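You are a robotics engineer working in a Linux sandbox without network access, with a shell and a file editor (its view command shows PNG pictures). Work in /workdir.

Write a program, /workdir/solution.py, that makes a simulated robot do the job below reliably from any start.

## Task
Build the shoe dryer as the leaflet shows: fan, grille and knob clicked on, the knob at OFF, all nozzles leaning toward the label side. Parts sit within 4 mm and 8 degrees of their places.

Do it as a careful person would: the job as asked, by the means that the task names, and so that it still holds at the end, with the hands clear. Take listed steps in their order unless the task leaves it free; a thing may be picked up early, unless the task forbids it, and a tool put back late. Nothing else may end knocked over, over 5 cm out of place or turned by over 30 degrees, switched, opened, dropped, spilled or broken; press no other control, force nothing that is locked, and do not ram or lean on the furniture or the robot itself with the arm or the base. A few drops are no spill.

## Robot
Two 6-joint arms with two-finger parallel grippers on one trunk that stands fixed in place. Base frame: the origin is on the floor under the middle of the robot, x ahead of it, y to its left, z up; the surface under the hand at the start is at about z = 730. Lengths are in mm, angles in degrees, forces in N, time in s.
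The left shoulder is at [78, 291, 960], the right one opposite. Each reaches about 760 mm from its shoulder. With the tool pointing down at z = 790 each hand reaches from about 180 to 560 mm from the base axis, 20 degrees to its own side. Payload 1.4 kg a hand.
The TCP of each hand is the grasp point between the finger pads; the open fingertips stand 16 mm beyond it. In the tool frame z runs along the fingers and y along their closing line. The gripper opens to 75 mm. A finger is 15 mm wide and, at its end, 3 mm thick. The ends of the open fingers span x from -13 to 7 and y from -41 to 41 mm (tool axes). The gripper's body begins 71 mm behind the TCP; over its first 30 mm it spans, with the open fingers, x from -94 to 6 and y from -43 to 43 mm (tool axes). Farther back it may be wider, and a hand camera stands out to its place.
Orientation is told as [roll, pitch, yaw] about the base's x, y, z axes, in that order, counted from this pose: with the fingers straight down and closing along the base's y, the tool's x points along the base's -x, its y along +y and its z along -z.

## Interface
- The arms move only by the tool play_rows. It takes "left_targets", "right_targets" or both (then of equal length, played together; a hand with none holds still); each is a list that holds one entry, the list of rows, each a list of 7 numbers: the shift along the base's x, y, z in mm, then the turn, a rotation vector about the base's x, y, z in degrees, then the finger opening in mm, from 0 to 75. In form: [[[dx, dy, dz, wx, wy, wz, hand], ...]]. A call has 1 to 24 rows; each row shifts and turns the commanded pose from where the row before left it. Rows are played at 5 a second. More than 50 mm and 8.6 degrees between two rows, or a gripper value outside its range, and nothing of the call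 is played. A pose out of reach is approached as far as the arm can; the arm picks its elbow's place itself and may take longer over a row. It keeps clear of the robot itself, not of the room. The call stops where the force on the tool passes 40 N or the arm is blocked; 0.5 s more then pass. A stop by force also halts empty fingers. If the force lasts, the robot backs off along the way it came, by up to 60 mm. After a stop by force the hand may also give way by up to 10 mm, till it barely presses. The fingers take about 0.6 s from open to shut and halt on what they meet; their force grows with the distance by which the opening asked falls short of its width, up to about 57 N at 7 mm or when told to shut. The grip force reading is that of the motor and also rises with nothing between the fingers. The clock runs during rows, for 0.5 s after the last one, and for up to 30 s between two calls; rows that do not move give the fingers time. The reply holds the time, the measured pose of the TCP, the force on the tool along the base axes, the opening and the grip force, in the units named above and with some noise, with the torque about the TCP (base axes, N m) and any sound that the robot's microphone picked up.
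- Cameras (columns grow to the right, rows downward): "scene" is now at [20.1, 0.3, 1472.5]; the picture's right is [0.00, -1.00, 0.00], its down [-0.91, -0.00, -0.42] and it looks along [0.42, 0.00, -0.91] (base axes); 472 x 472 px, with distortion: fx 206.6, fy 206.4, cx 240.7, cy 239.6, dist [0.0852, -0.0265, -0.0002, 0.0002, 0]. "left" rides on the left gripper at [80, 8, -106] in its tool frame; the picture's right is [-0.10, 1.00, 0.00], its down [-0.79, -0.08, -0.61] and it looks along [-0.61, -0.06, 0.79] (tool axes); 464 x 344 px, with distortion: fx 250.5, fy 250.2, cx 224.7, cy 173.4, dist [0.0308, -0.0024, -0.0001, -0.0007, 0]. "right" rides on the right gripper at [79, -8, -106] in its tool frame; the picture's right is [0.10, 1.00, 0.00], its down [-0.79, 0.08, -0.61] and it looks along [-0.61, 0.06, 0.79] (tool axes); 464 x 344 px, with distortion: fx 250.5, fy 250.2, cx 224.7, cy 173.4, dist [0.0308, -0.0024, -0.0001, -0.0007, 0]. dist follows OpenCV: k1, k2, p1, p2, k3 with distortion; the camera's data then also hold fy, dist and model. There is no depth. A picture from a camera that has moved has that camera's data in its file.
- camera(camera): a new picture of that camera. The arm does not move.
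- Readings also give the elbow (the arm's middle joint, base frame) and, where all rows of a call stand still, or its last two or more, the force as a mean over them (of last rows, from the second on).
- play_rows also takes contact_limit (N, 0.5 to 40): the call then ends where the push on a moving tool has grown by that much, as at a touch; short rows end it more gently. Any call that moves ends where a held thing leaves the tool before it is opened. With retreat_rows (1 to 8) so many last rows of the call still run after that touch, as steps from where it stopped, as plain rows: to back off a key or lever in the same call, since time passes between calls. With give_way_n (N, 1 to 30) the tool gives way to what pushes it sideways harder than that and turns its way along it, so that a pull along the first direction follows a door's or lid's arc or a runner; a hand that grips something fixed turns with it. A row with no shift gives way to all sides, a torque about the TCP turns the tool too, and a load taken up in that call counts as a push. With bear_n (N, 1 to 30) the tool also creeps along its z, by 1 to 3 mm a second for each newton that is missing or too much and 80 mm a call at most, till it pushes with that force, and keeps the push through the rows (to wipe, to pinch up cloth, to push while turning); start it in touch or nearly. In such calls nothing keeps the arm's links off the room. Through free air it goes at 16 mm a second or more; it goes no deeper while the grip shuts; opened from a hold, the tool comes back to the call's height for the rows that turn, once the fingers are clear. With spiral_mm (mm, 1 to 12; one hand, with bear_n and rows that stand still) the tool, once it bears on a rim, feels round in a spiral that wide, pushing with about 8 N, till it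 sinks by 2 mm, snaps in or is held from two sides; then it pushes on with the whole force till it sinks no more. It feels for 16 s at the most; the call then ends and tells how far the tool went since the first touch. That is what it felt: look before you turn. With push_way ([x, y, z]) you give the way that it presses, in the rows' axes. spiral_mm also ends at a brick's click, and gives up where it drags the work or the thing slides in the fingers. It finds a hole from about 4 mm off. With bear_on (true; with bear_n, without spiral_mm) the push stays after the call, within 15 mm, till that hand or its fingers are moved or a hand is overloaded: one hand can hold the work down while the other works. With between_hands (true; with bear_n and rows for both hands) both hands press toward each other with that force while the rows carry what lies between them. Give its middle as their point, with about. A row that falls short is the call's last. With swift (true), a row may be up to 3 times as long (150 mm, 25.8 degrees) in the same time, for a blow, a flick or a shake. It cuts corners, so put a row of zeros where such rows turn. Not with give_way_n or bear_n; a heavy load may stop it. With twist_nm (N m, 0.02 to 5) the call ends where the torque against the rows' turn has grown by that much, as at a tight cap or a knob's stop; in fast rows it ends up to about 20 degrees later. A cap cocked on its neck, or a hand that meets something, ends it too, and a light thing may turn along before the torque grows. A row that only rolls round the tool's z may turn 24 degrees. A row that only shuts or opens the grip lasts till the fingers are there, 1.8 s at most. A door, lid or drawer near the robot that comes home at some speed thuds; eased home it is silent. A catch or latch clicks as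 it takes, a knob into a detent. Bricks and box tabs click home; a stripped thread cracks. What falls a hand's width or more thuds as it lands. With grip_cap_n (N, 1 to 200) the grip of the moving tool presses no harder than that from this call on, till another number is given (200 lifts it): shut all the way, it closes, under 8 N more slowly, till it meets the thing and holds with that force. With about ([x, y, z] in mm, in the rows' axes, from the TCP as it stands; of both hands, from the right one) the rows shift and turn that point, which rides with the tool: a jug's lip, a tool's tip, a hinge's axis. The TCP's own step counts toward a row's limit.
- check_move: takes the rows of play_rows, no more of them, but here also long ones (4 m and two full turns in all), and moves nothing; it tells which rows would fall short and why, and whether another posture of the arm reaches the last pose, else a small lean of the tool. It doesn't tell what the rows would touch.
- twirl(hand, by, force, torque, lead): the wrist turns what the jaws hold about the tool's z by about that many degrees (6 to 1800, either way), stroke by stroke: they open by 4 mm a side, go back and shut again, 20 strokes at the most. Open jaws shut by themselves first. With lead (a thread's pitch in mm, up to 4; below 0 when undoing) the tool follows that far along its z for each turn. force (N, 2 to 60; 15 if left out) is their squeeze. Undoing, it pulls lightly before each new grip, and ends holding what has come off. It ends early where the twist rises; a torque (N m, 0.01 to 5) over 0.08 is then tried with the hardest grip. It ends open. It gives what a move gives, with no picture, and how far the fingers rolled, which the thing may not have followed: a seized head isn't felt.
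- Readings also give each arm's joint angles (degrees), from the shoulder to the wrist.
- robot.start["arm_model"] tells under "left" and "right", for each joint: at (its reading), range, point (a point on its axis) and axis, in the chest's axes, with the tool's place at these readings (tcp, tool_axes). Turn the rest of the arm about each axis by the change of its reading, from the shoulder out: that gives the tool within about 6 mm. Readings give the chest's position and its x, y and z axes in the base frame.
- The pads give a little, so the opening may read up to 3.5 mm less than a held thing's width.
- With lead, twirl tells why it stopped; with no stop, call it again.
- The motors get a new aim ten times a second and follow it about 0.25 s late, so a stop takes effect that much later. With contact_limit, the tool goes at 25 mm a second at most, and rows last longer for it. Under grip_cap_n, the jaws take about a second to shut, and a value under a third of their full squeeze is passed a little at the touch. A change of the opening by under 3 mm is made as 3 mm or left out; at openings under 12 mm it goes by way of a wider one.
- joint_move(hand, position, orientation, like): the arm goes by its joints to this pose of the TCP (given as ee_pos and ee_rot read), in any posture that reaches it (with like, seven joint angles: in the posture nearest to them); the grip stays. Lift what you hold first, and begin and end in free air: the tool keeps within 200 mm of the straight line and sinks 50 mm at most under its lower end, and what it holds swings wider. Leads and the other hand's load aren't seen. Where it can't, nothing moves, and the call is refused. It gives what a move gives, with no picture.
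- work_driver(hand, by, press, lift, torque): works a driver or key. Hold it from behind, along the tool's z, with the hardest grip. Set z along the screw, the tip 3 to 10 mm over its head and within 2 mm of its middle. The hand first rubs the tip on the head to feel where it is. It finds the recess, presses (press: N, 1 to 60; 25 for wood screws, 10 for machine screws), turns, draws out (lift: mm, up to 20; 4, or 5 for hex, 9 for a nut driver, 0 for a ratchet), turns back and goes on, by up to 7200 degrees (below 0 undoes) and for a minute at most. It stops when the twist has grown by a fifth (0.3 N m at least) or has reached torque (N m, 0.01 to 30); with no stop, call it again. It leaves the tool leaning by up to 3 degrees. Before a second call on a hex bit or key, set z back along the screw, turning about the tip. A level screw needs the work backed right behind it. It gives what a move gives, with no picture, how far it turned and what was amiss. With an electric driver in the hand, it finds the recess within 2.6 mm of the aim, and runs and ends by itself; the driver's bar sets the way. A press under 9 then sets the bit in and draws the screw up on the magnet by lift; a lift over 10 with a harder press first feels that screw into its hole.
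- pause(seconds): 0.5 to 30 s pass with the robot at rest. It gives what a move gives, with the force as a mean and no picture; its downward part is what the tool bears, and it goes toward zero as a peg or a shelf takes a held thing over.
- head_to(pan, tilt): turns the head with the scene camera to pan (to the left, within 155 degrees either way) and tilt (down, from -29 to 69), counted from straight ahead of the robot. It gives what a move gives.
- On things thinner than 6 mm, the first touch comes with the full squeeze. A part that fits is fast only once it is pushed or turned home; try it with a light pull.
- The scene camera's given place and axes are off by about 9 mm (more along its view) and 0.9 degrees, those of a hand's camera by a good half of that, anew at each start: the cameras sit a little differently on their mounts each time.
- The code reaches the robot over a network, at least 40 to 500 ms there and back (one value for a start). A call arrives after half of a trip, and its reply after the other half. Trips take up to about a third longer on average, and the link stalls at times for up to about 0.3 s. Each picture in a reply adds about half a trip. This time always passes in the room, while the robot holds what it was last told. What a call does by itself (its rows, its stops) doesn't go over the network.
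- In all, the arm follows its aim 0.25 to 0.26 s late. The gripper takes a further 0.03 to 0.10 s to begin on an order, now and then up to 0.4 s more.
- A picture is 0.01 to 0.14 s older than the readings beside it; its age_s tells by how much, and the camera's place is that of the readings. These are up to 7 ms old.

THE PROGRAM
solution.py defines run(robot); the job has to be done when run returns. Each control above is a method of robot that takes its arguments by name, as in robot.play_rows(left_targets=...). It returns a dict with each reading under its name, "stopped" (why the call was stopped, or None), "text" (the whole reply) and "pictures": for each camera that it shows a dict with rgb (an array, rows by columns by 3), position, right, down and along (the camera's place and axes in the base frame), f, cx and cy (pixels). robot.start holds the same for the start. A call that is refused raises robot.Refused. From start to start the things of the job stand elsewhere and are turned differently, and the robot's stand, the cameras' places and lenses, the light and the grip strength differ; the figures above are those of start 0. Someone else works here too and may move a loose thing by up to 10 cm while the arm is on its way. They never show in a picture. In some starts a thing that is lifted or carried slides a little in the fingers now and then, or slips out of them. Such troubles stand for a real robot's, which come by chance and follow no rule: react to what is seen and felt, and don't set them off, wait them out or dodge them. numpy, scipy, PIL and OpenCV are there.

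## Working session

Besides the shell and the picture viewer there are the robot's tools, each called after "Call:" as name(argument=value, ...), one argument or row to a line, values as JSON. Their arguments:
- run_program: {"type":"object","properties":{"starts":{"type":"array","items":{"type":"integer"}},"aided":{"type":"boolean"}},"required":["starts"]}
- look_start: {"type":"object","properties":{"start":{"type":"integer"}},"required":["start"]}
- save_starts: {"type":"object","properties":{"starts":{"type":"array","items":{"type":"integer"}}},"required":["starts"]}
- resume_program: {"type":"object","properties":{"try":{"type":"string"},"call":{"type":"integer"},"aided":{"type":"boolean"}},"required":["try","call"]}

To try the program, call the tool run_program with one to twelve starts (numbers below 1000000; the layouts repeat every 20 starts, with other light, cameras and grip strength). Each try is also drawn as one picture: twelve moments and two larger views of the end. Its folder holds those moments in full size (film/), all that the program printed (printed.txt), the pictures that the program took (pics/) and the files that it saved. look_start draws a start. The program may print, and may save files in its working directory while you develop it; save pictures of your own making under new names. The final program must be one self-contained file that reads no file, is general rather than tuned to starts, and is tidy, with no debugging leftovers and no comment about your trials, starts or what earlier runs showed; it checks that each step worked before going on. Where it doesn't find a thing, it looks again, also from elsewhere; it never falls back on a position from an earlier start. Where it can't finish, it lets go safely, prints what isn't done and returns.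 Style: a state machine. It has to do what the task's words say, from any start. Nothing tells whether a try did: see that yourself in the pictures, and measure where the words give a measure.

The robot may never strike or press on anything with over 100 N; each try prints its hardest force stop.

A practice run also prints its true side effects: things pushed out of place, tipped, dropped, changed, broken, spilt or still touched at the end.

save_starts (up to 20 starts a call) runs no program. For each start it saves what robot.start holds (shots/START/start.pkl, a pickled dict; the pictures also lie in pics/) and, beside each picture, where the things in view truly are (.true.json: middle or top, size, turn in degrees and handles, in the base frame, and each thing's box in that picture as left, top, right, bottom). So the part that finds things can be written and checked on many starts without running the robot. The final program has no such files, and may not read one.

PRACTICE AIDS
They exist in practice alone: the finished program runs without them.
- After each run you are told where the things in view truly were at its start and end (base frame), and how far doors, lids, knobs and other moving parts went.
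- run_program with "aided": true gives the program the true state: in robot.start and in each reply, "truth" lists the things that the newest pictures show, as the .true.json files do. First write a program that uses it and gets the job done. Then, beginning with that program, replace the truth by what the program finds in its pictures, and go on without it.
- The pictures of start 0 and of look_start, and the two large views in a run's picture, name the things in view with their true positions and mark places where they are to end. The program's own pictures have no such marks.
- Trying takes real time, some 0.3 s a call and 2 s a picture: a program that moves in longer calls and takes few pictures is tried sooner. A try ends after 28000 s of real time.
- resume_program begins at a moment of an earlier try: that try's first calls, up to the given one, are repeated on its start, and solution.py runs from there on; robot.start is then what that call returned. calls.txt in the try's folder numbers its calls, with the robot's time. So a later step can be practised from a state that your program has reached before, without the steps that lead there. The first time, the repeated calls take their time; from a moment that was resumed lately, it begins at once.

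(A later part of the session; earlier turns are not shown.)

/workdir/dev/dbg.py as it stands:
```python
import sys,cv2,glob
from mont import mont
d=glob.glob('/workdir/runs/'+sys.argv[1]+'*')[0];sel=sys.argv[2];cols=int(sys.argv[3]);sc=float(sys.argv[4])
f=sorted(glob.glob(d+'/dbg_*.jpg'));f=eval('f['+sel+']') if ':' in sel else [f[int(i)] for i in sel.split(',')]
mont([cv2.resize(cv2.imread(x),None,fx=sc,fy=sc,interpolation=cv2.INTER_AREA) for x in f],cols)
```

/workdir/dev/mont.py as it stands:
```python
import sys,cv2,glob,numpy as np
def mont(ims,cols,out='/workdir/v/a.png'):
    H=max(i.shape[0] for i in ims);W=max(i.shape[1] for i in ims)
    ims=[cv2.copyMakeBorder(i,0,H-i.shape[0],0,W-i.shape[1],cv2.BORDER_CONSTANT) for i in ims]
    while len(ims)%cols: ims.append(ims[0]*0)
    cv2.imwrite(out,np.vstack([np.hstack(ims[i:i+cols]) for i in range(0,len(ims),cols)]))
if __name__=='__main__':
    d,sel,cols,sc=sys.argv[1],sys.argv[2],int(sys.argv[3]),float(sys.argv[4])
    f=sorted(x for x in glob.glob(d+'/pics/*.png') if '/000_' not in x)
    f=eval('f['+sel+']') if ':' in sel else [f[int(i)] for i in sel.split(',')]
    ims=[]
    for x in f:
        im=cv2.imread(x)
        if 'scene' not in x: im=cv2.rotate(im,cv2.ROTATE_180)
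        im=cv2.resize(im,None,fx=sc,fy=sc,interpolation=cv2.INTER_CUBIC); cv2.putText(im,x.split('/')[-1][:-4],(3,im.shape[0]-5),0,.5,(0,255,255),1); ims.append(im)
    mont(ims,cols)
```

Call:
run_program(
  starts=[20,21,22,23,25,27],
)

```text
start 20: the program ran to its end; ended at 1366 s after 1049 calls; force stops 0; side effects: none; picture: runs/041_start20/film.png
truly, at the start (base frame, mm): white dryer base middle [485.0, 70.0, 775.0], turned -90.0 degrees; blue air filter middle [329.0, 187.0, 747.0], turned 31.0 degrees; short air tube middle [584.0, 349.0, 777.0], turned 21.0 degrees; small orange nozzle middle [466.0, 313.0, 751.0], turned 99.0 degrees; short air tube middle [515.0, -158.0, 777.0], turned -166.0 degrees; small orange nozzle middle [456.0, -195.0, 771.0], turned 33.0 degrees; long air tube middle [585.0, 289.0, 805.0], turned 147.0 degrees; large orange nozzle middle [405.0, 446.0, 780.0], turned 26.0 degrees; long air tube middle [335.0, -451.0, 747.0], turned 174.0 degrees; large orange nozzle middle [439.0, -402.0, 744.0], turned 0.0 degrees; black fan rotor middle [293.0, 305.0, 754.0], turned 167.0 degrees; grey fan grille middle [261.0, -37.0, 747.0], turned 94.0 degrees; black timer knob middle [333.0, -117.0, 748.0], turned -92.0 degrees; brown work board middle [430.0, 70.0, 744.0], turned -90.0 degrees
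truly, at the end (base frame, mm): white dryer base middle [485.0, 70.0, 775.0], turned -90.0 degrees; blue air filter middle [448.0, 102.0, 807.0], turned 93.0 degrees; short air tube middle [445.0, 179.0, 821.0], turned -90.0 degrees; small orange nozzle middle [435.0, 179.0, 876.0], turned -89.0 degrees; short air tube middle [446.0, -38.0, 821.0], turned -89.0 degrees; small orange nozzle middle [436.0, -38.0, 876.0], turned -90.0 degrees; long air tube middle [531.0, 126.0, 849.0], turned 89.0 degrees; large orange nozzle middle [513.0, 127.0, 940.0], turned -91.0 degrees; long air tube middle [531.0, 16.0, 849.0], turned -88.0 degrees; large orange nozzle middle [514.0, 17.0, 940.0], turned -90.0 degrees; grey fan grille middle [447.0, 102.0, 810.0], turned 66.0 degrees; black timer knob middle [443.0, 26.0, 809.0], turned -90.0 degrees
 0.9] 5.0
   seated filter [-0.   0.   1.1] [-0.2  1.  -0. ]
   grille [(3.4, [('left', [266.0, -34.0, 738.0], 14), ('left', [448.0, 106.0, 801.0], 10)])]
   try (0, 1.8) True [ 0.1 -4.5 -4.4] 21.0
   seated grille [-0.   0.2 -0.5] [ 0.6  0.1 -0. ]
   knob [(1.0, [('left', [335.0, -114.0, 741.0], 10), ('left', [444.0, 30.0, 801.0], 10)])]
   try (0, 0) True [-0.7 -0.2 -2.6] 21.0
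   seated knob [ 0.1  0.4 -0.5] [ 0.3 -0.8  0.1]
   long tube [(4.7, [('right', [345.0, -383.0, 748.0], 40), ('right', [531.0, 19.0, 785.0], 50)])]
   try (0, 0) True [-1.1 -2.3 -3.6] 11.0
   seated long tube [-0.7  1.3  0.1] [ 0.3 -0.1 -0.1]
   long tube [(2.0, [('left', [586.0, 293.0, 741.0], 30), ('left', [531.0, 129.0, 785.0], 30)])]
   try (0, 0) True [-0.1  0.3 -0.7] 11.0
   seated long tube [-0.8  0.7 -0.1] [ 0.  -0.  -0.2]
   short tube [(0.2, [('right', [516.0, -155.0, 741.0], 10), ('right', [447.0, -34.0, 785.0], 10)])]
   try (0, 0) True [-1.  -0.4 -1.2] 11.0
   seated short tube [1.2 0.7 0.5] [-0.1 -1.1  0.2]
   short tube [(0.5, [('left', [585.0, 353.0, 740.0], 20), ('left', [446.0, 181.0, 785.0], 20)])]
   try (0, 0) True [-0.5 -0.6 -0.8] 11.0
   seated short tube [ 1.  -0.3  7.3] [ 0.5  0.3 -0.4]
   seated short tube [ 0.5 -0.4 -2.1] [ 0.5  0.7 -0.5]
   small nozzle [(1.3, [('right', [453.0, -184.0, 741.0], 10), ('right', [446.0, -34.0, 846.0], 10)])]
   try (0, 0) True [-0.9 -1.2 -0.9] 11.0
   seated small nozzle [-0.   0.3 -0.1] [-0.2  0.3  0.2]
   small nozzle [(11.9, [('left', [435.0, 312.0, 748.0], 6), ('left', [491.0, 438.0, 741.0], 60), ('left', [491.0, 438.0, 741.0], 0), ('left', [445.0, 182.0, 846.0], 0)])]
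   small nozzle [(0.9, [('left', [495.0, 437.0, 741.0], 10), ('left', [446.0, 182.0, 846.0], 10)])]
   try (0, 0) False [-3.3 -0.6  6.3] 18.0
   try (1.7, 0) True [-1.1 -0.3 -6.1] 11.0
   seated small nozzle [-1.4  2.1 -8.6] [ 7.6  1.2 -0.8]
   seated small nozzle [-0.7  0.3 -1.3] [-0.1 -0.1  0.2]
   large nozzle [(9.0, [('right', [441.0, -355.0, 741.0], 32), ('right', [332.0, -7.0, 741.0], 30), ('left', [332.0, -7.0, 741.0], 40), ('left', [531.0, 19.0, 901.0], 40)])]
   large nozzle [(1.1, [('left', [333.0, -7.0, 739.0], 38), ('left', [531.0, 19.0, 901.0], 40)])]
   try (0, 0) True [-2.7 -0.2 -3.2] 11.0
   seated large nozzle [-1.5  0.4 -0.5] [-0.3  0.  -0. ]
   large nozzle [(1.4, [('left', [398.0, 464.0, 741.0], 30), ('left', [530.0, 129.0, 901.0], 30)])]
   try (0, 0) True [-2.7 -0.3 -2.6] 11.0
   seated large nozzle [-1.1 -0.  -0.3] [ 0.  -0.1 -1. ]

start 21: the program ran to its end; ended at 3022 s after 2231 calls; force stops 0; side effects: none; picture: runs/041_start21/film.png
truly, at the start (base frame, mm): white dryer base middle [437.0, 34.0, 775.0], turned -91.0 degrees; blue air filter middle [220.0, 190.0, 746.0], turned -83.0 degrees; short air tube middle [456.0, 327.0, 777.0], turned 87.0 degrees; small orange nozzle middle [367.0, 299.0, 775.0], turned -20.0 degrees; short air tube middle [446.0, -212.0, 777.0], turned -90.0 degrees; small orange nozzle middle [380.0, -172.0, 771.0], turned -66.0 degrees; long air tube middle [532.0, 382.0, 805.0], turned 24.0 degrees; large orange nozzle middle [422.0, 443.0, 780.0], turned 105.0 degrees; long air tube middle [510.0, -333.0, 805.0], turned -111.0 degrees; large orange nozzle middle [412.0, -295.0, 780.0], turned -168.0 degrees; black fan rotor middle [250.0, 393.0, 754.0], turned -83.0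 degrees; grey fan grille middle [224.0, -14.0, 749.0], turned -123.0 degrees; black timer knob middle [316.0, -140.0, 748.0], turned 76.0 degrees; brown work board middle [382.0, 35.0, 744.0], turned -91.0 degrees
truly, at the end (base frame, mm): white dryer base middle [440.0, 33.0, 775.0], turned -92.0 degrees; blue air filter middle [402.0, 66.0, 807.0], turned 175.0 degrees; short air tube middle [404.0, 141.0, 821.0], turned -94.0 degrees; small orange nozzle middle [394.0, 141.0, 876.0], turned -91.0 degrees; short air tube middle [397.0, -74.0, 821.0], turned -91.0 degrees; small orange nozzle middle [388.0, -74.0, 876.0], turned -92.0 degrees; long air tube middle [487.0, 87.0, 849.0], turned 89.0 degrees; large orange nozzle middle [471.0, 88.0, 940.0], turned -92.0 degrees; long air tube middle [484.0, -24.0, 849.0], turned -92.0 degrees; large orange nozzle middle [468.0, -24.0, 940.0], turned -92.0 degrees; grey fan grille middle [403.0, 66.0, 810.0], turned 129.0 degrees; black timer knob middle [397.0, -10.0, 809.0], turned -92.0 degrees
2] 18.0
   try (-1.7, 0) False [1.  3.3 5.3] 18.0
   try (0, 1.6) False [-0.3  3.5  4.8] 18.0
   try (0, -1.6) False [-0.3  6.1  4.4] 18.0
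INSERT: the short tube does not go in
   try (0, 0) False [-0.8  5.1  4.7] 18.0
   try (1.7, 0) False [-4.1  5.5  1.4] 18.0
   try (-1.7, 0) False [ 1.9  1.  11.8] 7.0
   try (0, 1.6) False [2.2 2.6 3.5] 18.0
   try (0, -1.6) False [-2.7  5.   1.8] 18.0
INSERT: the short tube does not go in
   try (0, 0) True [-5.7  3.1 -7.5] 11.0
CHECK: the short tube has not stayed in its seat
   short tube [(0.4, [('right', [447.0, -211.0, 740.0], 20), ('right', [397.0, -73.0, 784.0], 20)])]
   try (0, 0) True [-1.1 -1.3  0.5] 11.0
   seated short tube [0.6 0.1 1.2] [ 1.  -0.1  0.1]
   short tube [(8.7, [('right', [413.0, 140.0, 814.0], 40), ('right', [404.0, 143.0, 784.0], 50)])]
   try (0, 0) False [ 6.1  5.4 14.7] 7.0
   try (1.7, 0) False [ 2.7  3.2 14.8] 7.0
   try (-1.7, 0) True [-0.9 -2.6 -2. ] 11.0
   seated short tube [ 1.2 -1.6  0.2] [-0.3 -0.1  0.1]
   small nozzle [(0.5, [('left', [374.0, 309.0, 744.0], 10), ('left', [403.0, 144.0, 845.0], 10)])]
   try (0, 0) False [-0.   2.4  3.7] 18.0
   try (1.7, 0) False [-2.1  3.   3.4] 18.0
   try (-1.7, 0) False [1.5 1.5 3.1] 18.0
   try (0, 1.6) False [-0.9  1.1  3.2] 18.0
   try (0, -1.6) False [-0.7  1.3  3.4] 18.0
INSERT: the small nozzle does not go in
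   try (0, 0) True [ 3.2  0.1 -1.3] 11.0
   seated small nozzle [ 0.4  2.3 -5.7] [ 2.5 -2.6 -0.5]
   seated small nozzle [ 1.   0.8 -0.3] [-0.1 -0.3 -0.1]
   small nozzle [(0.3, [('right', [391.0, -167.0, 740.0], 10), ('right', [396.0, -72.0, 845.0], 10)])]
   try (0, 0) True [ 1.4 -0.9 -0.7] 11.0
   seated small nozzle [ 0.   1.9 -0.7] [-0.1  0.3 -0.1]
   large nozzle [(8.7, [('left', [410.0, 440.0, 740.0], 0), ('left', [453.0, 316.0, 740.0], 0), ('left', [453.0, 316.0, 740.0], 30), ('left', [487.0, 88.0, 900.0], 30)])]
PUT_DOWN: the large nozzle is not where it was
   large nozzle [(8.8, [('left', [453.0, 323.0, 750.0], 52), ('left', [457.0, 332.0, 740.0], 10), ('left', [457.0, 332.0, 740.0], 30), ('left', [488.0, 87.0, 900.0], 30)])]
   large nozzle [(1.1, [('right', [416.0, -310.0, 740.0], 30), ('right', [484.0, -22.0, 900.0], 30)])]
   try (0, 0) True [-1.4 -0.8 -2.3] 11.0
   seated large nozzle [ 0.9  1.4 -0.6] [-0.1 -0.  -0.2]
   large nozzle [(0.7, [('left', [460.0, 334.0, 739.0], 29), ('left', [488.0, 88.0, 900.0], 30)])]
   try (0, 0) True [ 0.1  0.4 -1.1] 11.0
   seated large nozzle [-0.8  0.7 -0.4] [ 0.1 -0.1 -0.4]

start 22: the program ran to its end; ended at 740 s after 327 calls; force stops 0; side effects: none; picture: runs/041_start22/film.png
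truly, at the start (base frame, mm): white dryer base middle [449.0, 84.0, 775.0], turned 73.0 degrees; blue air filter middle [265.0, -126.0, 747.0], turned 61.0 degrees; short air tube middle [447.0, 337.0, 777.0], turned -154.0 degrees; small orange nozzle middle [299.0, 313.0, 771.0], turned -18.0 degrees; short air tube middle [599.0, -188.0, 743.0], turned -99.0 degrees; small orange nozzle middle [405.0, -185.0, 771.0], turned -16.0 degrees; long air tube middle [562.0, 342.0, 795.0], turned -153.0 degrees; large orange nozzle middle [417.0, 432.0, 780.0], turned -105.0 degrees; long air tube middle [327.0, -444.0, 747.0], turned -2.0 degrees; large orange nozzle middle [479.0, -251.0, 780.0], turned 72.0 degrees; black fan rotor middle [211.0, 104.0, 752.0], turned -7.0 degrees; grey fan grille middle [239.0, 21.0, 749.0], turned 105.0 degrees; black timer knob middle [280.0, -57.0, 748.0], turned -140.0 degrees; brown work board middle [380.0, 70.0, 744.0], turned -90.0 degrees
truly, at the end (base frame, mm): white dryer base middle [449.0, 84.0, 775.0], turned 73.0 degrees; blue air filter middle [265.0, -126.0, 747.0], turned 61.0 degrees; short air tube middle [447.0, 337.0, 777.0], turned -154.0 degrees; small orange nozzle middle [299.0, 313.0, 771.0], turned -18.0 degrees; short air tube middle [599.0, -188.0, 743.0], turned -99.0 degrees; small orange nozzle middle [405.0, -185.0, 771.0], turned -16.0 degrees; long air tube middle [562.0, 342.0, 795.0], turned -153.0 degrees; large orange nozzle middle [417.0, 432.0, 780.0], turned -105.0 degrees; long air tube middle [327.0, -444.0, 747.0], turned -2.0 degrees; large orange nozzle middle [479.0, -251.0, 780.0], turned 72.0 degrees; black fan rotor middle [211.0, 104.0, 752.0], turned -7.0 degrees; grey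 fan grille middle [239.0, 21.0, 749.0], turned 105.0 degrees; black timer knob middle [280.0, -57.0, 748.0], turned -140.0 degrees
   fan [None, (40.2, [('left', [217.0, 104.0, 755.0], 35), ('left', [259.0, -210.0, 759.0], 47), ('right', [259.0, -210.0, 759.0], 21), ('right', [483.0, -138.0, 752.0], 30)])]
PICK: the fan is not where it was
   fan [None, None]
Not done: a fan is not fitted.
Not done: a filter is not fitted.
Not done: a knob is not fitted.
Not done: a grille is not fitted.
Not done: a long tube is not fitted.
Not done: a long tube is not fitted.
Not done: a short tube is not fitted.
Not done: a short tube is not fitted.
Not done: a small nozzle is not fitted.
Not done: a small nozzle is not fitted.
Not done: a large nozzle is not fitted.
Not done: a large nozzle is not fitted.

start 23: the program ran to its end; ended at 1570 s after 1017 calls; force stops 0; side effects: none; picture: runs/041_start23/film.png
truly, at the start (base frame, mm): white dryer base middle [544.0, -44.0, 775.0], turned -96.0 degrees; blue air filter middle [324.0, 174.0, 747.0], turned -16.0 degrees; short air tube middle [624.0, 262.0, 777.0], turned 171.0 degrees; small orange nozzle middle [493.0, 238.0, 771.0], turned -94.0 degrees; small orange nozzle middle [417.0, -262.0, 775.0], turned -91.0 degrees; long air tube middle [624.0, 195.0, 805.0], turned -156.0 degrees; large orange nozzle middle [493.0, 324.0, 780.0], turned -86.0 degrees; long air tube middle [382.0, -417.0, 805.0], turned -124.0 degrees; large orange nozzle middle [469.0, -389.0, 756.0], turned -18.0 degrees; black fan rotor middle [343.0, 307.0, 754.0], turned 55.0 degrees; grey fan grille middle [355.0, -56.0, 749.0], turned -2.0 degrees; black timer knob middle [346.0, -186.0, 748.0], turned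 -83.0 degrees; brown work board middle [466.0, -33.0, 744.0], turned -91.0 degrees
truly, at the end (base frame, mm): white dryer base middle [544.0, -44.0, 775.0], turned -96.0 degrees; blue air filter middle [443.0, 28.0, 747.0], turned -155.0 degrees; short air tube middle [516.0, 68.0, 821.0], turned 84.0 degrees; small orange nozzle middle [506.0, 69.0, 876.0], turned -96.0 degrees; short air tube middle [494.0, -146.0, 821.0], turned 85.0 degrees; small orange nozzle middle [483.0, -145.0, 876.0], turned -96.0 degrees; long air tube middle [595.0, 7.0, 849.0], turned -97.0 degrees; large orange nozzle middle [578.0, 10.0, 940.0], turned -98.0 degrees; long air tube middle [584.0, -103.0, 849.0], turned -97.0 degrees; large orange nozzle middle [568.0, -101.0, 940.0], turned -95.0 degrees; grey fan grille middle [510.0, -8.0, 810.0], turned 21.0 degrees; black timer knob middle [498.0, -84.0, 809.0], turned -97.0 degrees
5)])]
   try (0, 0) True [-4.3  1.2 -6. ] 17.0
   seated fan [-0.4 -0.5 -0.6] [ 0.4 -0.2  0. ]
   filter [(1.8, [('left', [330.0, 175.0, 741.0], 20), ('left', [515.0, -8.0, 801.0], 20)])]
   try (0, 0) True [-1.4  0.  -1.2] 5.0
   seated filter [-1.1 -1.6  0.9] [ 0.1  0.8 -0. ]
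   grille [(2.2, [('left', [361.0, -55.0, 741.0], 20), ('left', [515.0, -8.0, 801.0], 20)])]
   try (0, 1.8) False [ 19.9 -16.9   3.2] 5.0
   try (180, 1.8) False [-8.2  3.8  6.2] 5.0
   try (90, 1.8) True [-1.2  0.5 -4.3] 13.0
   seated grille [ 0.9  0.4 -1.1] [ 1.  -0.2 -0. ]
   knob [(1.5, [('right', [351.0, -185.0, 741.0], 20), ('right', [503.0, -83.0, 801.0], 20)])]
   try (0, 0) True [-1.1 -0.4 -0.9] 13.0
   seated knob [-0.4  1.  -1.3] [-0.9 -0.1 -1.5]
   long tube [(3.3, [('left', [630.0, 195.0, 741.0], 40), ('left', [600.0, 6.0, 785.0], 40)])]
   try (0, 0) True [-4.2  0.8 -5.4] 11.0
   seated long tube [-0.9 -0.3 -0.3] [ 0.1 -0.  -0. ]
   long tube [(2.5, [('right', [387.0, -417.0, 740.0], 50), ('right', [588.0, -104.0, 785.0], 50)])]
   try (0, 0) True [-1.3  0.  -2.3] 11.0
   seated long tube [-0.9  1.4 -0.5] [ 0.5  0.1 -0.1]
   short tube [(0.7, [('left', [630.0, 262.0, 741.0], 30), ('left', [520.0, 68.0, 785.0], 30)])]
   try (0, 0) True [-2.7  2.6 -2.7] 11.0
   seated short tube [-2.2  0.9  1.1] [-0.2  0.2  0.2]
   short tube [(0.4, [('right', [548.0, -283.0, 740.0], 10), ('right', [498.0, -146.0, 785.0], 10)])]
   try (0, 0) True [0.1 1.4 0. ] 11.0
   seated short tube [-1.3  0.2 -0.4] [0.  0.3 0.1]
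   small nozzle [(0.4, [('left', [509.0, 238.0, 741.0], 20), ('left', [522.0, 67.0, 846.0], 20)])]
   try (0, 0) True [-1.9 -1.9 -3. ] 11.0
   seated small nozzle [ 0.1  0.  -0.3] [-0.1 -0.2  0.7]
   small nozzle [(0.4, [('right', [432.0, -261.0, 744.0], 20), ('right', [498.0, -148.0, 846.0], 20)])]
   try (0, 0) True [-0.1  0.9 -1.6] 11.0
   seated small nozzle [-1.5 -0.  -0.5] [-0.1 -0.5  0.4]
   large nozzle [(1.4, [('left', [516.0, 326.0, 741.0], 50), ('left', [600.0, 6.0, 901.0], 50)])]
   try (0, 0) True [-3.6 -0.1 -5.4] 11.0
   seated large nozzle [-1.2 -0.6  0.1] [-0.4 -0.3 -2. ]
   large nozzle [None, (18.4, [('right', [485.0, -347.0, 754.0], 29), ('right', [530.0, -395.0, 741.0], 39), ('right', [530.0, -395.0, 741.0], 50), ('right', [588.0, -104.0, 901.0], 50)])]
   large nozzle [(2.1, [('right', [534.0, -397.0, 740.0], 48), ('right', [588.0, -103.0, 901.0], 50)])]
   try (0, 0) True [-0.1  0.7 -2.6] 11.0
   seated large nozzle [-1.   2.3 -0.8] [-0.6  0.1  0.3]

start 25: the program ran to its end; ended at 1638 s after 1152 calls; force stops 0; side effects: none; picture: runs/041_start25/film.png
truly, at the start (base frame, mm): white dryer base middle [542.0, -41.0, 775.0], turned -88.0 degrees; blue air filter middle [329.0, 222.0, 747.0], turned 20.0 degrees; short air tube middle [604.0, 289.0, 777.0], turned -33.0 degrees; small orange nozzle middle [496.0, 244.0, 771.0], turned 103.0 degrees; short air tube middle [578.0, -232.0, 777.0], turned -107.0 degrees; small orange nozzle middle [498.0, -306.0, 753.0], turned 0.0 degrees; long air tube middle [658.0, 207.0, 795.0], turned -74.0 degrees; large orange nozzle middle [435.0, 372.0, 780.0], turned -105.0 degrees; long air tube middle [367.0, -391.0, 805.0], turned 66.0 degrees; large orange nozzle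 middle [505.0, -403.0, 780.0], turned -144.0 degrees; black fan rotor middle [502.0, 180.0, 754.0], turned 134.0 degrees; grey fan grille middle [389.0, -98.0, 749.0], turned -88.0 degrees; black timer knob middle [429.0, -187.0, 748.0], turned -117.0 degrees; brown work board middle [487.0, -43.0, 744.0], turned -88.0 degrees
truly, at the end (base frame, mm): white dryer base middle [542.0, -41.0, 775.0], turned -88.0 degrees; blue air filter middle [504.0, -10.0, 807.0], turned -3.0 degrees; short air tube middle [498.0, 65.0, 821.0], turned -88.0 degrees; small orange nozzle middle [487.0, 65.0, 876.0], turned -88.0 degrees; short air tube middle [506.0, -150.0, 821.0], turned -87.0 degrees; small orange nozzle middle [371.0, -116.0, 771.0], turned -59.0 degrees; long air tube middle [585.0, 16.0, 849.0], turned -89.0 degrees; large orange nozzle middle [435.0, 372.0, 780.0], turned -105.0 degrees; long air tube middle [588.0, -95.0, 849.0], turned 92.0 degrees; large orange nozzle middle [505.0, -403.0, 780.0], turned -144.0 degrees; grey fan grille middle [503.0, -11.0, 810.0], turned -89.0 degrees; black timer knob middle [501.0, -87.0, 809.0], turned -90.0 degrees
00.0], 20)])]
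   try (0, 0) True [-0.8 -0.  -4.4] 17.0
   seated knob [-1.   1.2 -1.3] [ 0.2 -0.4 -2.5]
   long tube [(1.4, [('right', [365.0, -390.0, 740.0], 30), ('right', [589.0, -96.0, 784.0], 30)])]
   try (0, 0) True [-3.6 -0.3 -3.9] 11.0
   seated long tube [-0.2 -1.2  0.1] [-0.1 -0.2 -0.3]
   long tube [(2.1, [('left', [662.0, 207.0, 730.0], 50), ('left', [586.0, 14.0, 784.0], 50)])]
   try (0, 0) True [-3.8  0.  -4.3] 11.0
   seated long tube [-0.8  0.3  0.3] [ 0.1 -0.  -1.1]
   short tube [(0.4, [('right', [577.0, -233.0, 740.0], 20), ('right', [504.0, -151.0, 784.0], 20)])]
   try (0, 0) False [ 9.8  2.1 16.1] 7.0
   try (1.7, 0) False [ 4.6  2.4 16.4] 7.0
   try (-1.7, 0) True [-0.9 -0.1  0.1] 11.0
   seated short tube [-0.1 -1.2  1.7] [ 0.5 -0.1  0.8]
   short tube [(0.4, [('left', [609.0, 288.0, 738.0], 21), ('left', [499.0, 65.0, 784.0], 20)])]
   try (0, 0) True [-1.3  0.4 -2.4] 11.0
   seated short tube [ 0.8 -0.  -0.9] [-0.  -0.4  0. ]
   small nozzle [None, (28.5, [('right', [496.0, -274.0, 751.0], 29), ('right', [374.0, -110.0, 740.0], 47), ('right', [374.0, -110.0, 740.0], 10), ('right', [505.0, -150.0, 845.0], 10)])]
PICK: the fingers did not close on the small nozzle
   small nozzle [None, (30.0, [('right', [495.0, -273.0, 753.0], 31), ('right', [374.0, -110.0, 740.0], 47), ('right', [374.0, -110.0, 740.0], 10), ('right', [506.0, -151.0, 845.0], 10)])]
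PUT_DOWN: the part has shifted too far in the fingers
  stopped right 1266.2 stopped in row 3 (right hand): the held thing left the tool; the comma
PUT_DOWN: the part met something
RECOVER: the small nozzle has slipped out
   small nozzle [(8.5, [('left', [491.0, 243.0, 741.0], 0), ('left', [370.0, 50.0, 740.0], 0), ('right', [370.0, 50.0, 740.0], 40), ('right', [500.0, 65.0, 845.0], 40)])]
   small nozzle [(1.0, [('right', [372.0, 49.0, 741.0], 40), ('right', [500.0, 65.0, 845.0], 40)])]
   try (0, 0) True [-3.7  0.5 -4. ] 11.0
   seated small nozzle [-0.1 -1.3  0. ] [-0.4  0.2 -0.4]
   small nozzle [(7.9, [('right', [424.0, -183.0, 748.0], 46), ('right', [378.0, -198.0, 740.0], 20), ('right', [378.0, -198.0, 740.0], 10), ('right', [505.0, -151.0, 845.0], 10)])]
   small nozzle [(0.4, [('right', [382.0, -201.0, 741.0], 10), ('right', [506.0, -150.0, 845.0], 10)])]
   small nozzle [(0.2, [('right', [376.0, -112.0, 741.0], 10), ('right', [506.0, -150.0, 845.0], 10)])]
Not done: a small nozzle is not fitted.
Not done: a large nozzle is not fitted.
Not done: a large nozzle is not fitted.

start 27: the program ran to its end; ended at 1484 s after 1128 calls; force stops 0; side effects: none; picture: runs/041_start27/film.png
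truly, at the start (base frame, mm): white dryer base middle [536.0, -71.0, 775.0], turned -90.0 degrees; blue air filter middle [351.0, -40.0, 747.0], turned 93.0 degrees; short air tube middle [640.0, 218.0, 777.0], turned -103.0 degrees; small orange nozzle middle [416.0, 137.0, 771.0], turned 86.0 degrees; short air tube middle [633.0, -330.0, 777.0], turned 117.0 degrees; small orange nozzle middle [437.0, -302.0, 775.0], turned -90.0 degrees; long air tube middle [585.0, 174.0, 805.0], turned 116.0 degrees; large orange nozzle middle [406.0, 224.0, 755.0], turned -104.0 degrees; long air tube middle [523.0, -345.0, 805.0], turned -23.0 degrees; large orange nozzle middle [494.0, -496.0, 780.0], turned -32.0 degrees; black fan rotor middle [413.0, 332.0, 754.0], turned 136.0 degrees; grey fan grille middle [323.0, -122.0, 749.0], turned 140.0 degrees; black timer knob middle [377.0, -286.0, 748.0], turned 157.0 degrees
truly, at the end (base frame, mm): white dryer base middle [536.0, -71.0, 775.0], turned -90.0 degrees; blue air filter middle [499.0, -39.0, 807.0], turned -20.0 degrees; short air tube middle [497.0, 38.0, 821.0], turned -91.0 degrees; small orange nozzle middle [486.0, 37.0, 876.0], turned -91.0 degrees; short air tube middle [496.0, -179.0, 821.0], turned 85.0 degrees; small orange nozzle middle [486.0, -179.0, 876.0], turned -91.0 degrees; long air tube middle [582.0, -16.0, 849.0], turned 90.0 degrees; large orange nozzle middle [565.0, -16.0, 940.0], turned -90.0 degrees; long air tube middle [582.0, -126.0, 849.0], turned -90.0 degrees; large orange nozzle middle [565.0, -127.0, 940.0], turned -90.0 degrees; grey fan grille middle [498.0, -39.0, 810.0], turned 26.0 degrees; black timer knob middle [495.0, -115.0, 809.0], turned -90.0 degrees
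ht', [499.0, -40.0, 800.0], 0)])]
   try (0, 0) True [ 0.8 -0.4 -1.5] 5.0
   seated filter [-1.2  0.1  0.4] [ 0.4 -0.2  0. ]
   grille [(1.7, [('right', [324.0, -123.0, 740.0], 0), ('right', [499.0, -40.0, 800.0], 0)])]
   try (0, 1.8) True [-0.1 -3.7 -5.1] 17.0
   seated grille [ 0.3 -0.  -1.1] [ 1.3 -0.2 -0. ]
   knob [(1.1, [('right', [378.0, -287.0, 740.0], 0), ('right', [495.0, -115.0, 800.0], 0)])]
   try (0, 0) False [2.9 2.  8.7] 5.0
   try (1.7, 0) True [-2.7  0.2 -5.3] 21.0
   seated knob [-0.5 -0.2 -1.5] [0.6 0.5 0.2]
   long tube [(1.6, [('right', [524.0, -346.0, 740.0], 30), ('right', [583.0, -127.0, 784.0], 30)])]
   try (0, 0) True [-3.1 -0.8 -3.4] 11.0
   seated long tube [ 0.1 -0.6 -0.3] [-0.4 -0.3  0.6]
   long tube [(4.1, [('left', [586.0, 172.0, 741.0], 50), ('left', [582.0, -17.0, 784.0], 50)])]
   try (0, 0) True [-2.7 -1.  -3.6] 11.0
   seated long tube [ 0.4  2.3 -0.2] [ 0.2 -0.1 -0.4]
   short tube [(0.6, [('right', [635.0, -331.0, 740.0], 30), ('right', [497.0, -180.0, 784.0], 30)])]
   try (0, 0) False [ 9.8  2.4 14.5] 7.0
   try (1.7, 0) True [-3.  -1.5 -2.5] 11.0
   seated short tube [-0.6  0.5 -0.3] [ 0.2 -0.1 -1.1]
   short tube [(0.6, [('left', [640.0, 218.0, 740.0], 30), ('left', [497.0, 36.0, 785.0], 30)])]
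   try (0, 0) True [-0.6  0.3 -2.9] 11.0
   seated short tube [-0.7  1.6 -0.8] [-0.3  0.1 -1.1]
   small nozzle [(0.2, [('right', [448.0, -302.0, 744.0], 10), ('right', [497.0, -180.0, 846.0], 10)])]
   try (0, 0) True [-0.3 -0.2 -6.1] 11.0
   seated small nozzle [-0.5  1.  -2.4] [-0.2 -0.4 -0.2]
   small nozzle [(8.5, [('left', [408.0, 137.0, 740.0], 2), ('left', [366.0, 83.0, 741.0], 0), ('right', [366.0, 83.0, 741.0], 40), ('right', [497.0, 36.0, 846.0], 40)])]
   small nozzle [(1.1, [('right', [366.0, 84.0, 741.0], 40), ('right', [498.0, 36.0, 846.0], 40)])]
   try (0, 0) True [-2.  -0.6 -4.9] 11.0
   seated small nozzle [-0.9  0.2 -0.2] [-0.4  0.  -1.3]
   large nozzle [(1.5, [('right', [504.0, -483.0, 740.0], 40), ('right', [583.0, -127.0, 901.0], 40)])]
   try (0, 0) True [-2.3  0.8 -3.8] 11.0
   seated large nozzle [ 0.4 -1.1  0. ] [-0.2 -0.   0.4]
   large nozzle [(10.2, [('left', [450.0, 213.0, 753.0], 55), ('left', [370.0, 69.0, 741.0], 10), ('left', [370.0, 69.0, 741.0], 50), ('left', [582.0, -16.0, 901.0], 50)])]
   large nozzle [(2.3, [('left', [370.0, 70.0, 740.0], 50), ('left', [583.0, -17.0, 901.0], 50)])]
   try (0, 0) True [-3.8  0.2 -5. ] 11.0
   seated large nozzle [ 0.4 -0.7 -0.4] [-0.7 -0.2 -0. ]
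```

```bash
cd /workdir; grep -n "grille \[" runs/041_start23/log.txt; awk '/grille \[/{f=1} f{print} /seated grille/{exit}' runs/041_start23/log.txt | grep -v "creep" | cut -c1-130 | head -90
```

```text
8:    grille [0.77] [361. -55. 750.]
192:   grille [(2.2, [('left', [361.0, -55.0, 741.0], 20), ('left', [515.0, -8.0, 801.0], 20)])]
359:   seated grille [ 0.9  0.4 -1.1] [ 1.  -0.2 -0. ]
    grille [0.77] [361. -55. 750.]
    fan [0.87] [350. 307. 755.]
    knob [0.83] [ 351. -185.  749.]
    line 1.51 -72.1 0.0
    large nozzle [0.9] [500. 325. 781.]
    large nozzle [0.87] [ 474. -389.  757.]
    small nozzle [0.91] [499. 239. 772.]
    small nozzle [0.89] [ 422. -261.  775.]
    filter [0.89] [330. 175. 748.]
127 CHOOSE 257.5
   fan [(1.2, [('left', [350.0, 307.0, 741.0], 27), ('left', [515.0, -8.0, 770.0], 25)])]
128 PICK 257.5
    refit fan True 34 0.77 [-0.8 -0.  -0.4 -0.2 -0.2 -0.5] -0.11
    shot 000 fan
    refit fan True 45 0.72 [-0.4  0.5 -0.2 -0.2  0.1 -0. ] 0.02
    shot 001 fan
    before [-1.   0.  -1.3 -0.1  0.2 -0.1]
    width 10.2 11.8 [-0.6  0.5 -1.2  0.2  0.1  0.1]
    hold 30 0.8 [0.8, 0.8, 0.86] [-0.1 -0.3 -0.   0.6 -0.2 -0.2] 0.0
148 CARRY 313.5
   carry [(0.7, [('left', [515.0, -8.0, 770.0], 25), ('left', [515.0, -8.0, 770.0], 25)])]
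148 INSERT 313.5
    hold 31 0.76 [0.76, 0.7, 0.67] [-0.  -0.1  0.1  0.1 -0.  -0. ] -0.04
    base [(True, 'base', 265, 0.88, 2.47, 2.98)]
    seen 265 0.89 [-0.1 -0.1  0.   0.  -0.   0. ]
    shot 002 hover
      order 36.5 [0 0 0] [-1.  -0.2 36.6] [-0.1  0.9  0.2] 
      order 36.4 [0 0 0] [-0.7  0.2 36.6] [-0.2  0.3 -0.3] 
      order 36.3 [0 0 0] [ 0.5  0.2 37.4] [-2.4  2.7 -0.8] 
      order 35.5 [0 0 0] [ 0.9 -0.4 37.5] [-6.4  4.8 -0.8] 
      order 34.4 [0 0 0] [ 0.4 -0.5 36.6] [-0.1 -0.7  0.5] 
    seen 289 0.81 [ 0.9  0.9  0.4  0.  -0.1  0.1]
    shot 003 hover
    servo [-0.5 -1.6 36.3]
      order 34.0 [0 0 0] [ 0.1 -0.6 35.3] [-1.8  1.4 -0.9] 
      order 34.0 [0 0 0] [-0.1 -0.9 35.4] [ 0.5 -0.1  0.5] 
      order 34.0 [0 0 0] [-1.6  0.8 33.1] [ 1.5 -0.2  0.7] 
      order 37.0 [0 0 0] [ 0.5 -0.1 36.8] [-0.8  0.5 -0.3] 
      order 36.8 [0 0 0] [ 0.4 -0.2 36.9] [-0.9 -0.1 -1.1] 
    seen 282 0.83 [ 1.3  2.1  0.4 -0.  -0.   0.2]
    shot 004 hover
    servo [-0.  -1.4 36.8]
      order 36.4 [0 0 0] [ 0.1 -1.4 36.8] [-0.4  0.7 -0.3] 
      order 36.1 [0 0 0] [-0.3 -0.2 35.8] [ 1.7 -2.2  0.5] 
    seen 286 0.8 [ 1.5  2.2  0.6  0.  -0.   0.2]
    shot 005 hover
    servo [-0.5 -0.3 35.7]
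      order 31.9 [0 0 0] [-0.4 -0.1 33.7] [ 0.8 -0.9 -0.2] 
      order 27.9 [0 0 0] [ 0.7  0.3 32. ] [ 0.5 -1.9 -0.1] 
      order 23.9 [0 0 0] [-0.   1.  27.9] [ 0.7  0.6 -0.1] 
      order 19.9 [0 0 0] [ 1.2  0.  26.2] [-0.7 -0.3  1.2] 
      order 15.9 [0 0 0] [ 0.   0.7 21.8] [ 0.9 -1.1  0. ] 
      order 12.2 [0 0 0] [ 0.4 -0.5 17.1] [0.2 0.8 0.2] 
      order 12.2 [0 0 0] [-0.5  0.3 15. ] [0.5 0.2 0.1] 
      order 15.2 [0 0 0] [-1.2  0.7 15.7] [-1.4  1.   0. ] 
      order 18.2 [0 0 0] [-0.6 -0.2 18.3] [-0.4  1.5 -1.2] 
    seen 302 0.75 [ 0.2  0.8  0.5 -0.  -0.1  0.1]
    shot 006 hover
    servo [ 0.6  1.2 18.3]
      order 17.9 [0 0 0] [ 1.4  0.2 19.4] [-2.4  2.1 -0.2] 
      order 16.5 [0 0 0] [ 1.1 -0.2 19.5] [0.  0.7 0.1] 
      order 15.0 [0 0 0] [ 0.3 -0.3 18.3] [ 1.5 -0.9 -0.1] 
    seen 296 0.75 [ 0.2 -0.1  0.4  0.  -0.1  0. ]
    shot 007 hover
    servo [ 0.3  0.6 18.5]
      order 12.1 [0 0 0] [-0.1  0.7 16.2] [0.6 0.1 0.7] 
      order 9.1 [0 0 0] [-0.5  0.3 13.9] [0.5 0.  0.6] 
      order 6.1 [0 0 0] [ 0.1 -0.3 12.9] [ 1.2 -0.6  1.2] 
      order 3.1 [0 0 0] [ 0.1  0.2 10.4] [0.6 0.7 0.7] 
      order 0.1 [0 0 0] [-0.5  0.2  6.6] [-0.6 -0.6  0.4] 
      order -2.9 [0 0 0] [-0.4 -0.2  2.7] [-0.6  0.5  0.8] 
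      order -5.9 [0 0 0] [ 0.  -0.2  0.3] [ 1.4 -0.9  2.1] 
      order -8.9 [0 0 0] [ 0.2 -0.  -0.1] [ 0.1 -0.3  2.8] 
      order -11.9 [0 0 0] [-0.1 -0.7 -0.2] [ 0.9 -0.6  3.6] 
      order -0.2 [ 0.  0. -3.] [-0.8 -0.5 -0.4] [0.2 0.5 2.8] 
      order -0.4 [ 0.  0. -5.] [-1.  0. -1.] [ 1.5 -1.2  4.4] 
      order -1.0 [ 0.  0. -9.] [-2.   0.8 -2.5] [-1.1  0.6  5.5] 
      order -2.5 [  0.   0. -13.] [-3.5  0.7 -3.7] [ 0.   1.  12.3] 
      order -3.7 [  0.   0. -17.] [-4.3  1.2 -6. ] [ 0.8 -0.2 15. ] snap
   try (0, 0) True [-4.3  1.2 -6. ] 17.0
      order -6.0 [ -0.   -0.  -11.7] [-2.2  0.6 -4.2] [ 3.6 -2.  12. ] 
      order -4.5 [-0.  -0.  -6.3] [-1.4  0.5 -2.9] [ 1.2 -1.5  6.5] 
      order -3.0 [-0. -0. -1.] [-0.7  0.4 -1. ] [-0.6  0.4  1.8] 
212 CHECK 405.3
    refit fan False 19 0.07 [-0.  -0.1  0.2  0.3 -0.1 -0. ] -0.01
    shot 008 fan
   seated fan [-0.4 -0.5 -0.6] [ 0.4 -0.2  0. ]
213 CHOOSE 405.3
   filter [(1.8, [('left', [330.0, 175.0, 741.0], 20), ('left', [515.0, -8.0, 801.0], 20)])]
216 PICK 411.7
```

```bash
cd /workdir && sed -n '205,300p' runs/041_start23/log.txt | grep -v "creep" | cut -c1-110
```

```text
    refit grille True 109 0.85 [ 0.3  0.2 -0.2 -0.  -0.2 -0.1] -0.06
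    shot 017 grille
    before [-0.3  0.8  1.4  0.4  0.3 -0. ]
    width 55.5 57 [1.2 0.2 1.9 0.3 0.1 0.2]
    hold 78 0.9 [0.9] [ 1.1 -0.3  0.2  0.2 -0.2  0.1] -0.21
293 CARRY 517.6
   carry [(1.4, [('left', [515.0, -8.0, 801.0], 20), ('left', [515.0, -8.0, 801.0], 20)])]
293 INSERT 517.6
    hold 79 0.9 [0.9] [-0.  -0.   0.   0.  -0.1  0. ] -0.21
    base [(True, 'base', 244, 0.87, 3.75, 2.81)]
    seen 252 0.87 [ 0.1  0.2  0.  -0.   0.1 -0. ]
    shot 018 hover
      order 15.2 [0 0 0] [-4.7  3.6 18.1] [-0.4  0.1  1.8] 
      order 11.2 [0 0 0] [-3.7  3.  16.5] [ 0.1 -0.4  2.9] 
      order 7.2 [0 0 0] [-3.7  2.1 16.2] [-1.1  1.1  3.1] 
    seen 252 0.29 [ 0.5 -0.2  2.2 -0.  -0.7  0.1]
    shot 019 hover
    servo [-3.5  2.3 16.2]
      order 3.2 [0 0 0] [-3.   3.2 15.4] [-5.2  3.   4.7] 
    seen 267 0.3 [ 0.7  0.5  1.9 -0.1 -0.6  0. ]
    shot 020 hover
    servo [-3.   3.2 15.4]
      order -0.4 [0 0 0] [ 0.7 -1.2  7.5] [ 1.3 -0.6  3.8] 
    seen 239 0.3 [ 0.8 -0.1  1.4 -0.4 -0.8 -0.3]
    shot 021 hover
    servo [ 0.7 -1.2  7.5]
      order 2.6 [0 0 0] [ 1.  -0.8  7.6] [-0.7  0.6  2.6] 
      order 5.6 [0 0 0] [ 0.6 -0.3  7.7] [ 0.3 -1.2  2. ] 
      order 8.6 [0 0 0] [-0.2 -0.2  7.9] [-1.4  0.2  0.6] 
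    seen 232 0.46 [ 1.4 -1.6  0.3 -0.5 -1.1 -0.8]
    shot 022 hover
    servo [-1.5  1.4  7.6]
      order 11.3 [0 0 0] [-1.1  1.4  7.9] [-1.2  1.4  0.6] 
      order 14.3 [0 0 0] [-3.1  3.3  8.4] [ 0.5 -0.5  0.7] 
      order 17.3 [0 0 0] [-3.2  2.6  8.7] [ 1.7 -0.8 -0.2] 
      order 20.3 [0 0 0] [-3.8  2.6  8.7] [0.2 0.8 0.4] 
      order 23.3 [0 0 0] [-4.2  2.8  9. ] [ 1.2 -1.2 -1. ] 
    seen 232 0.21 [ 0.4 -0.1  2.1 -0.6 -0.6  0.4]
    shot 023 hover
    servo [-2.9  1.2  9.3]
      order 20.6 [0 0 0] [-2.3  1.   8.1] [0.  0.1 0.6] 
      order 17.6 [0 0 0] [-2.3  1.1  7.9] [ 0.4 -0.3  0.7] 
      order 7.9 [-2.3  1.9 -2. ] [-3.1  1.9  6.4] [-0.6  1.2  3.5] 
      order 6.4 [-3.1  2.6 -3. ] [-2.1  3.   6. ] [ 2.8 -2.7  3.4] 
      order 6.0 [-1.9  1.6 -3. ] [ 16.8 -14.8   3. ] [ 7.2 -5.7  6.5] 
      order 3.0 [ 0.  0. -5.] [ 19.9 -16.9   3.2] [-1.9  1.4  3.9] 
   try (0, 1.8) False [ 19.9 -16.9   3.2] 5.0
      order 3.2 [-0. -0. -1.] [ 21.3 -17.9   4.1] [-1.  -0.1  2.7] 
      order 9.1 [0 0 0] [ 21.7 -18.    5.6] [-2.1  0.9 -1.1] 
      order 14.1 [0 0 0] [ 22.9 -18.3   8.5] [ 2.4 -2.1 -0.5] 
      order 19.1 [0 0 0] [ 6.2 -6.  14.6] [ 3.8 -2.3  1. ] 
      order 24.1 [0 0 0] [ 1.1 -1.2 18. ] [-0.9  0.6 -0.4] 
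      order 29.1 [0 0 0] [ 0.1 -0.  22.1] [-1.7  0.2 -0.3] 
      order 34.1 [0 0 0] [-0.   0.1 25.5] [-0.3 -0.2 -1.1] 
    hold 79 0.87 [0.87] [-0.2  0.   0.  -0.1 -0.8  0.1] -0.26
    base [(True, 'base', 228, 0.98, 1.87, 2.65)]
    seen 214 0.97 [ 0.1  0.2  0.  -0.1  0.  -0. ]
    shot 024 hover
    hold 79 0.91 [0.91] [-0.  0.  0. -0. -0.  0.] -0.25
    base [(True, 'base', 255, 0.85, 3.51, 2.64)]
    seen 275 0.83 [-0.1 -0.3  0.2  0.1  0.   0. ]
    shot 025 hover
      order 17.3 [0 0 0] [ 0.2  0.1 21.1] [ 2.6 -1.5  3. ] 
      order 13.3 [0 0 0] [ 0.  -0.3 21. ] [ 2.9 -2.8  3.8] 
    seen 269 0.7 [-0.3 -0.5 -0.5 -0.1  0.1 -0.1]
    shot 026 hover
    servo [ 0.3 -0.  21.6]
      order 11.0 [0 0 0] [ 0.4 -0.2 21.5] [ 2.4 -1.6  4.5] 
      order 21.5 [ 2.3 -1.9 -2. ] [ 8.5 -7.6 25.5] [-1.8  1.8 -0.9] 
      order 25.5 [ 3.1 -2.6 -3. ] [ 11.1 -11.6  26.2] [-6.7  6.  -1.7] 
      order 26.2 [ 1.9 -1.6 -3. ] [ 6.9 -8.3 21.8] [-2.1  2.1 -1.3] 
      order 21.8 [ 0.  0. -5.] [-8.2  3.8  6.2] [ 7.  -5.6  1.7] 
   try (180, 1.8) False [-8.2  3.8  6.2] 5.0
      order 6.2 [-0. -0. -1.] [-5.4  2.   5.8] [ 7.1 -4.4  0.1] 
      order 10.8 [0 0 0] [-0.3 -0.9 14.2] [-4.2  3.9 -0.2] 
      order 15.8 [0 0 0] [ 0.3 -0.6 18.7] [-1.2  0.5 -0.9] 
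      order 20.8 [0 0 0] [-0.  -0.5 23.7] [-1.8  2.1 -0.3] 
    hold 80 0.75 [0.75, 0.7, 0.05] [ 0.1  0.  -0.   0.   0.1  0.1] -0.12
    base [(True, 'base', 233, 0.88, 2.75, 3.04)]
    seen 241 0.89 [ 0.2 -0.1  0.1  0.1  0.1  0. ]
    shot 027 hover
```

```bash
cd /workdir && sed -n '213,222p' runs/041_start23/log.txt | cut -c1-110; python3 dev/dbg.py 041_start23 15,18,19,23,24,26 3 0.55
```

```text
      creep 2.0 [0.  0.1 0. ] [-0.2 -0.1  0. ] 0.0 [-0.4  0.6 -1.2]
    hold 78 0.9 [0.9] [ 1.1 -0.3  0.2  0.2 -0.2  0.1] -0.21
293 CARRY 517.6
   carry [(1.4, [('left', [515.0, -8.0, 801.0], 20), ('left', [515.0, -8.0, 801.0], 20)])]
293 INSERT 517.6
    hold 79 0.9 [0.9] [-0.  -0.   0.   0.  -0.1  0. ] -0.21
    base [(True, 'base', 244, 0.87, 3.75, 2.81)]
    seen 252 0.87 [ 0.1  0.2  0.  -0.   0.1 -0. ]
    shot 018 hover
      creep 17.6 [1.8 1.1 0. ] [ 4.3  5.  -0. ] 0.0 [-7.1  4.7 -0.6]
```

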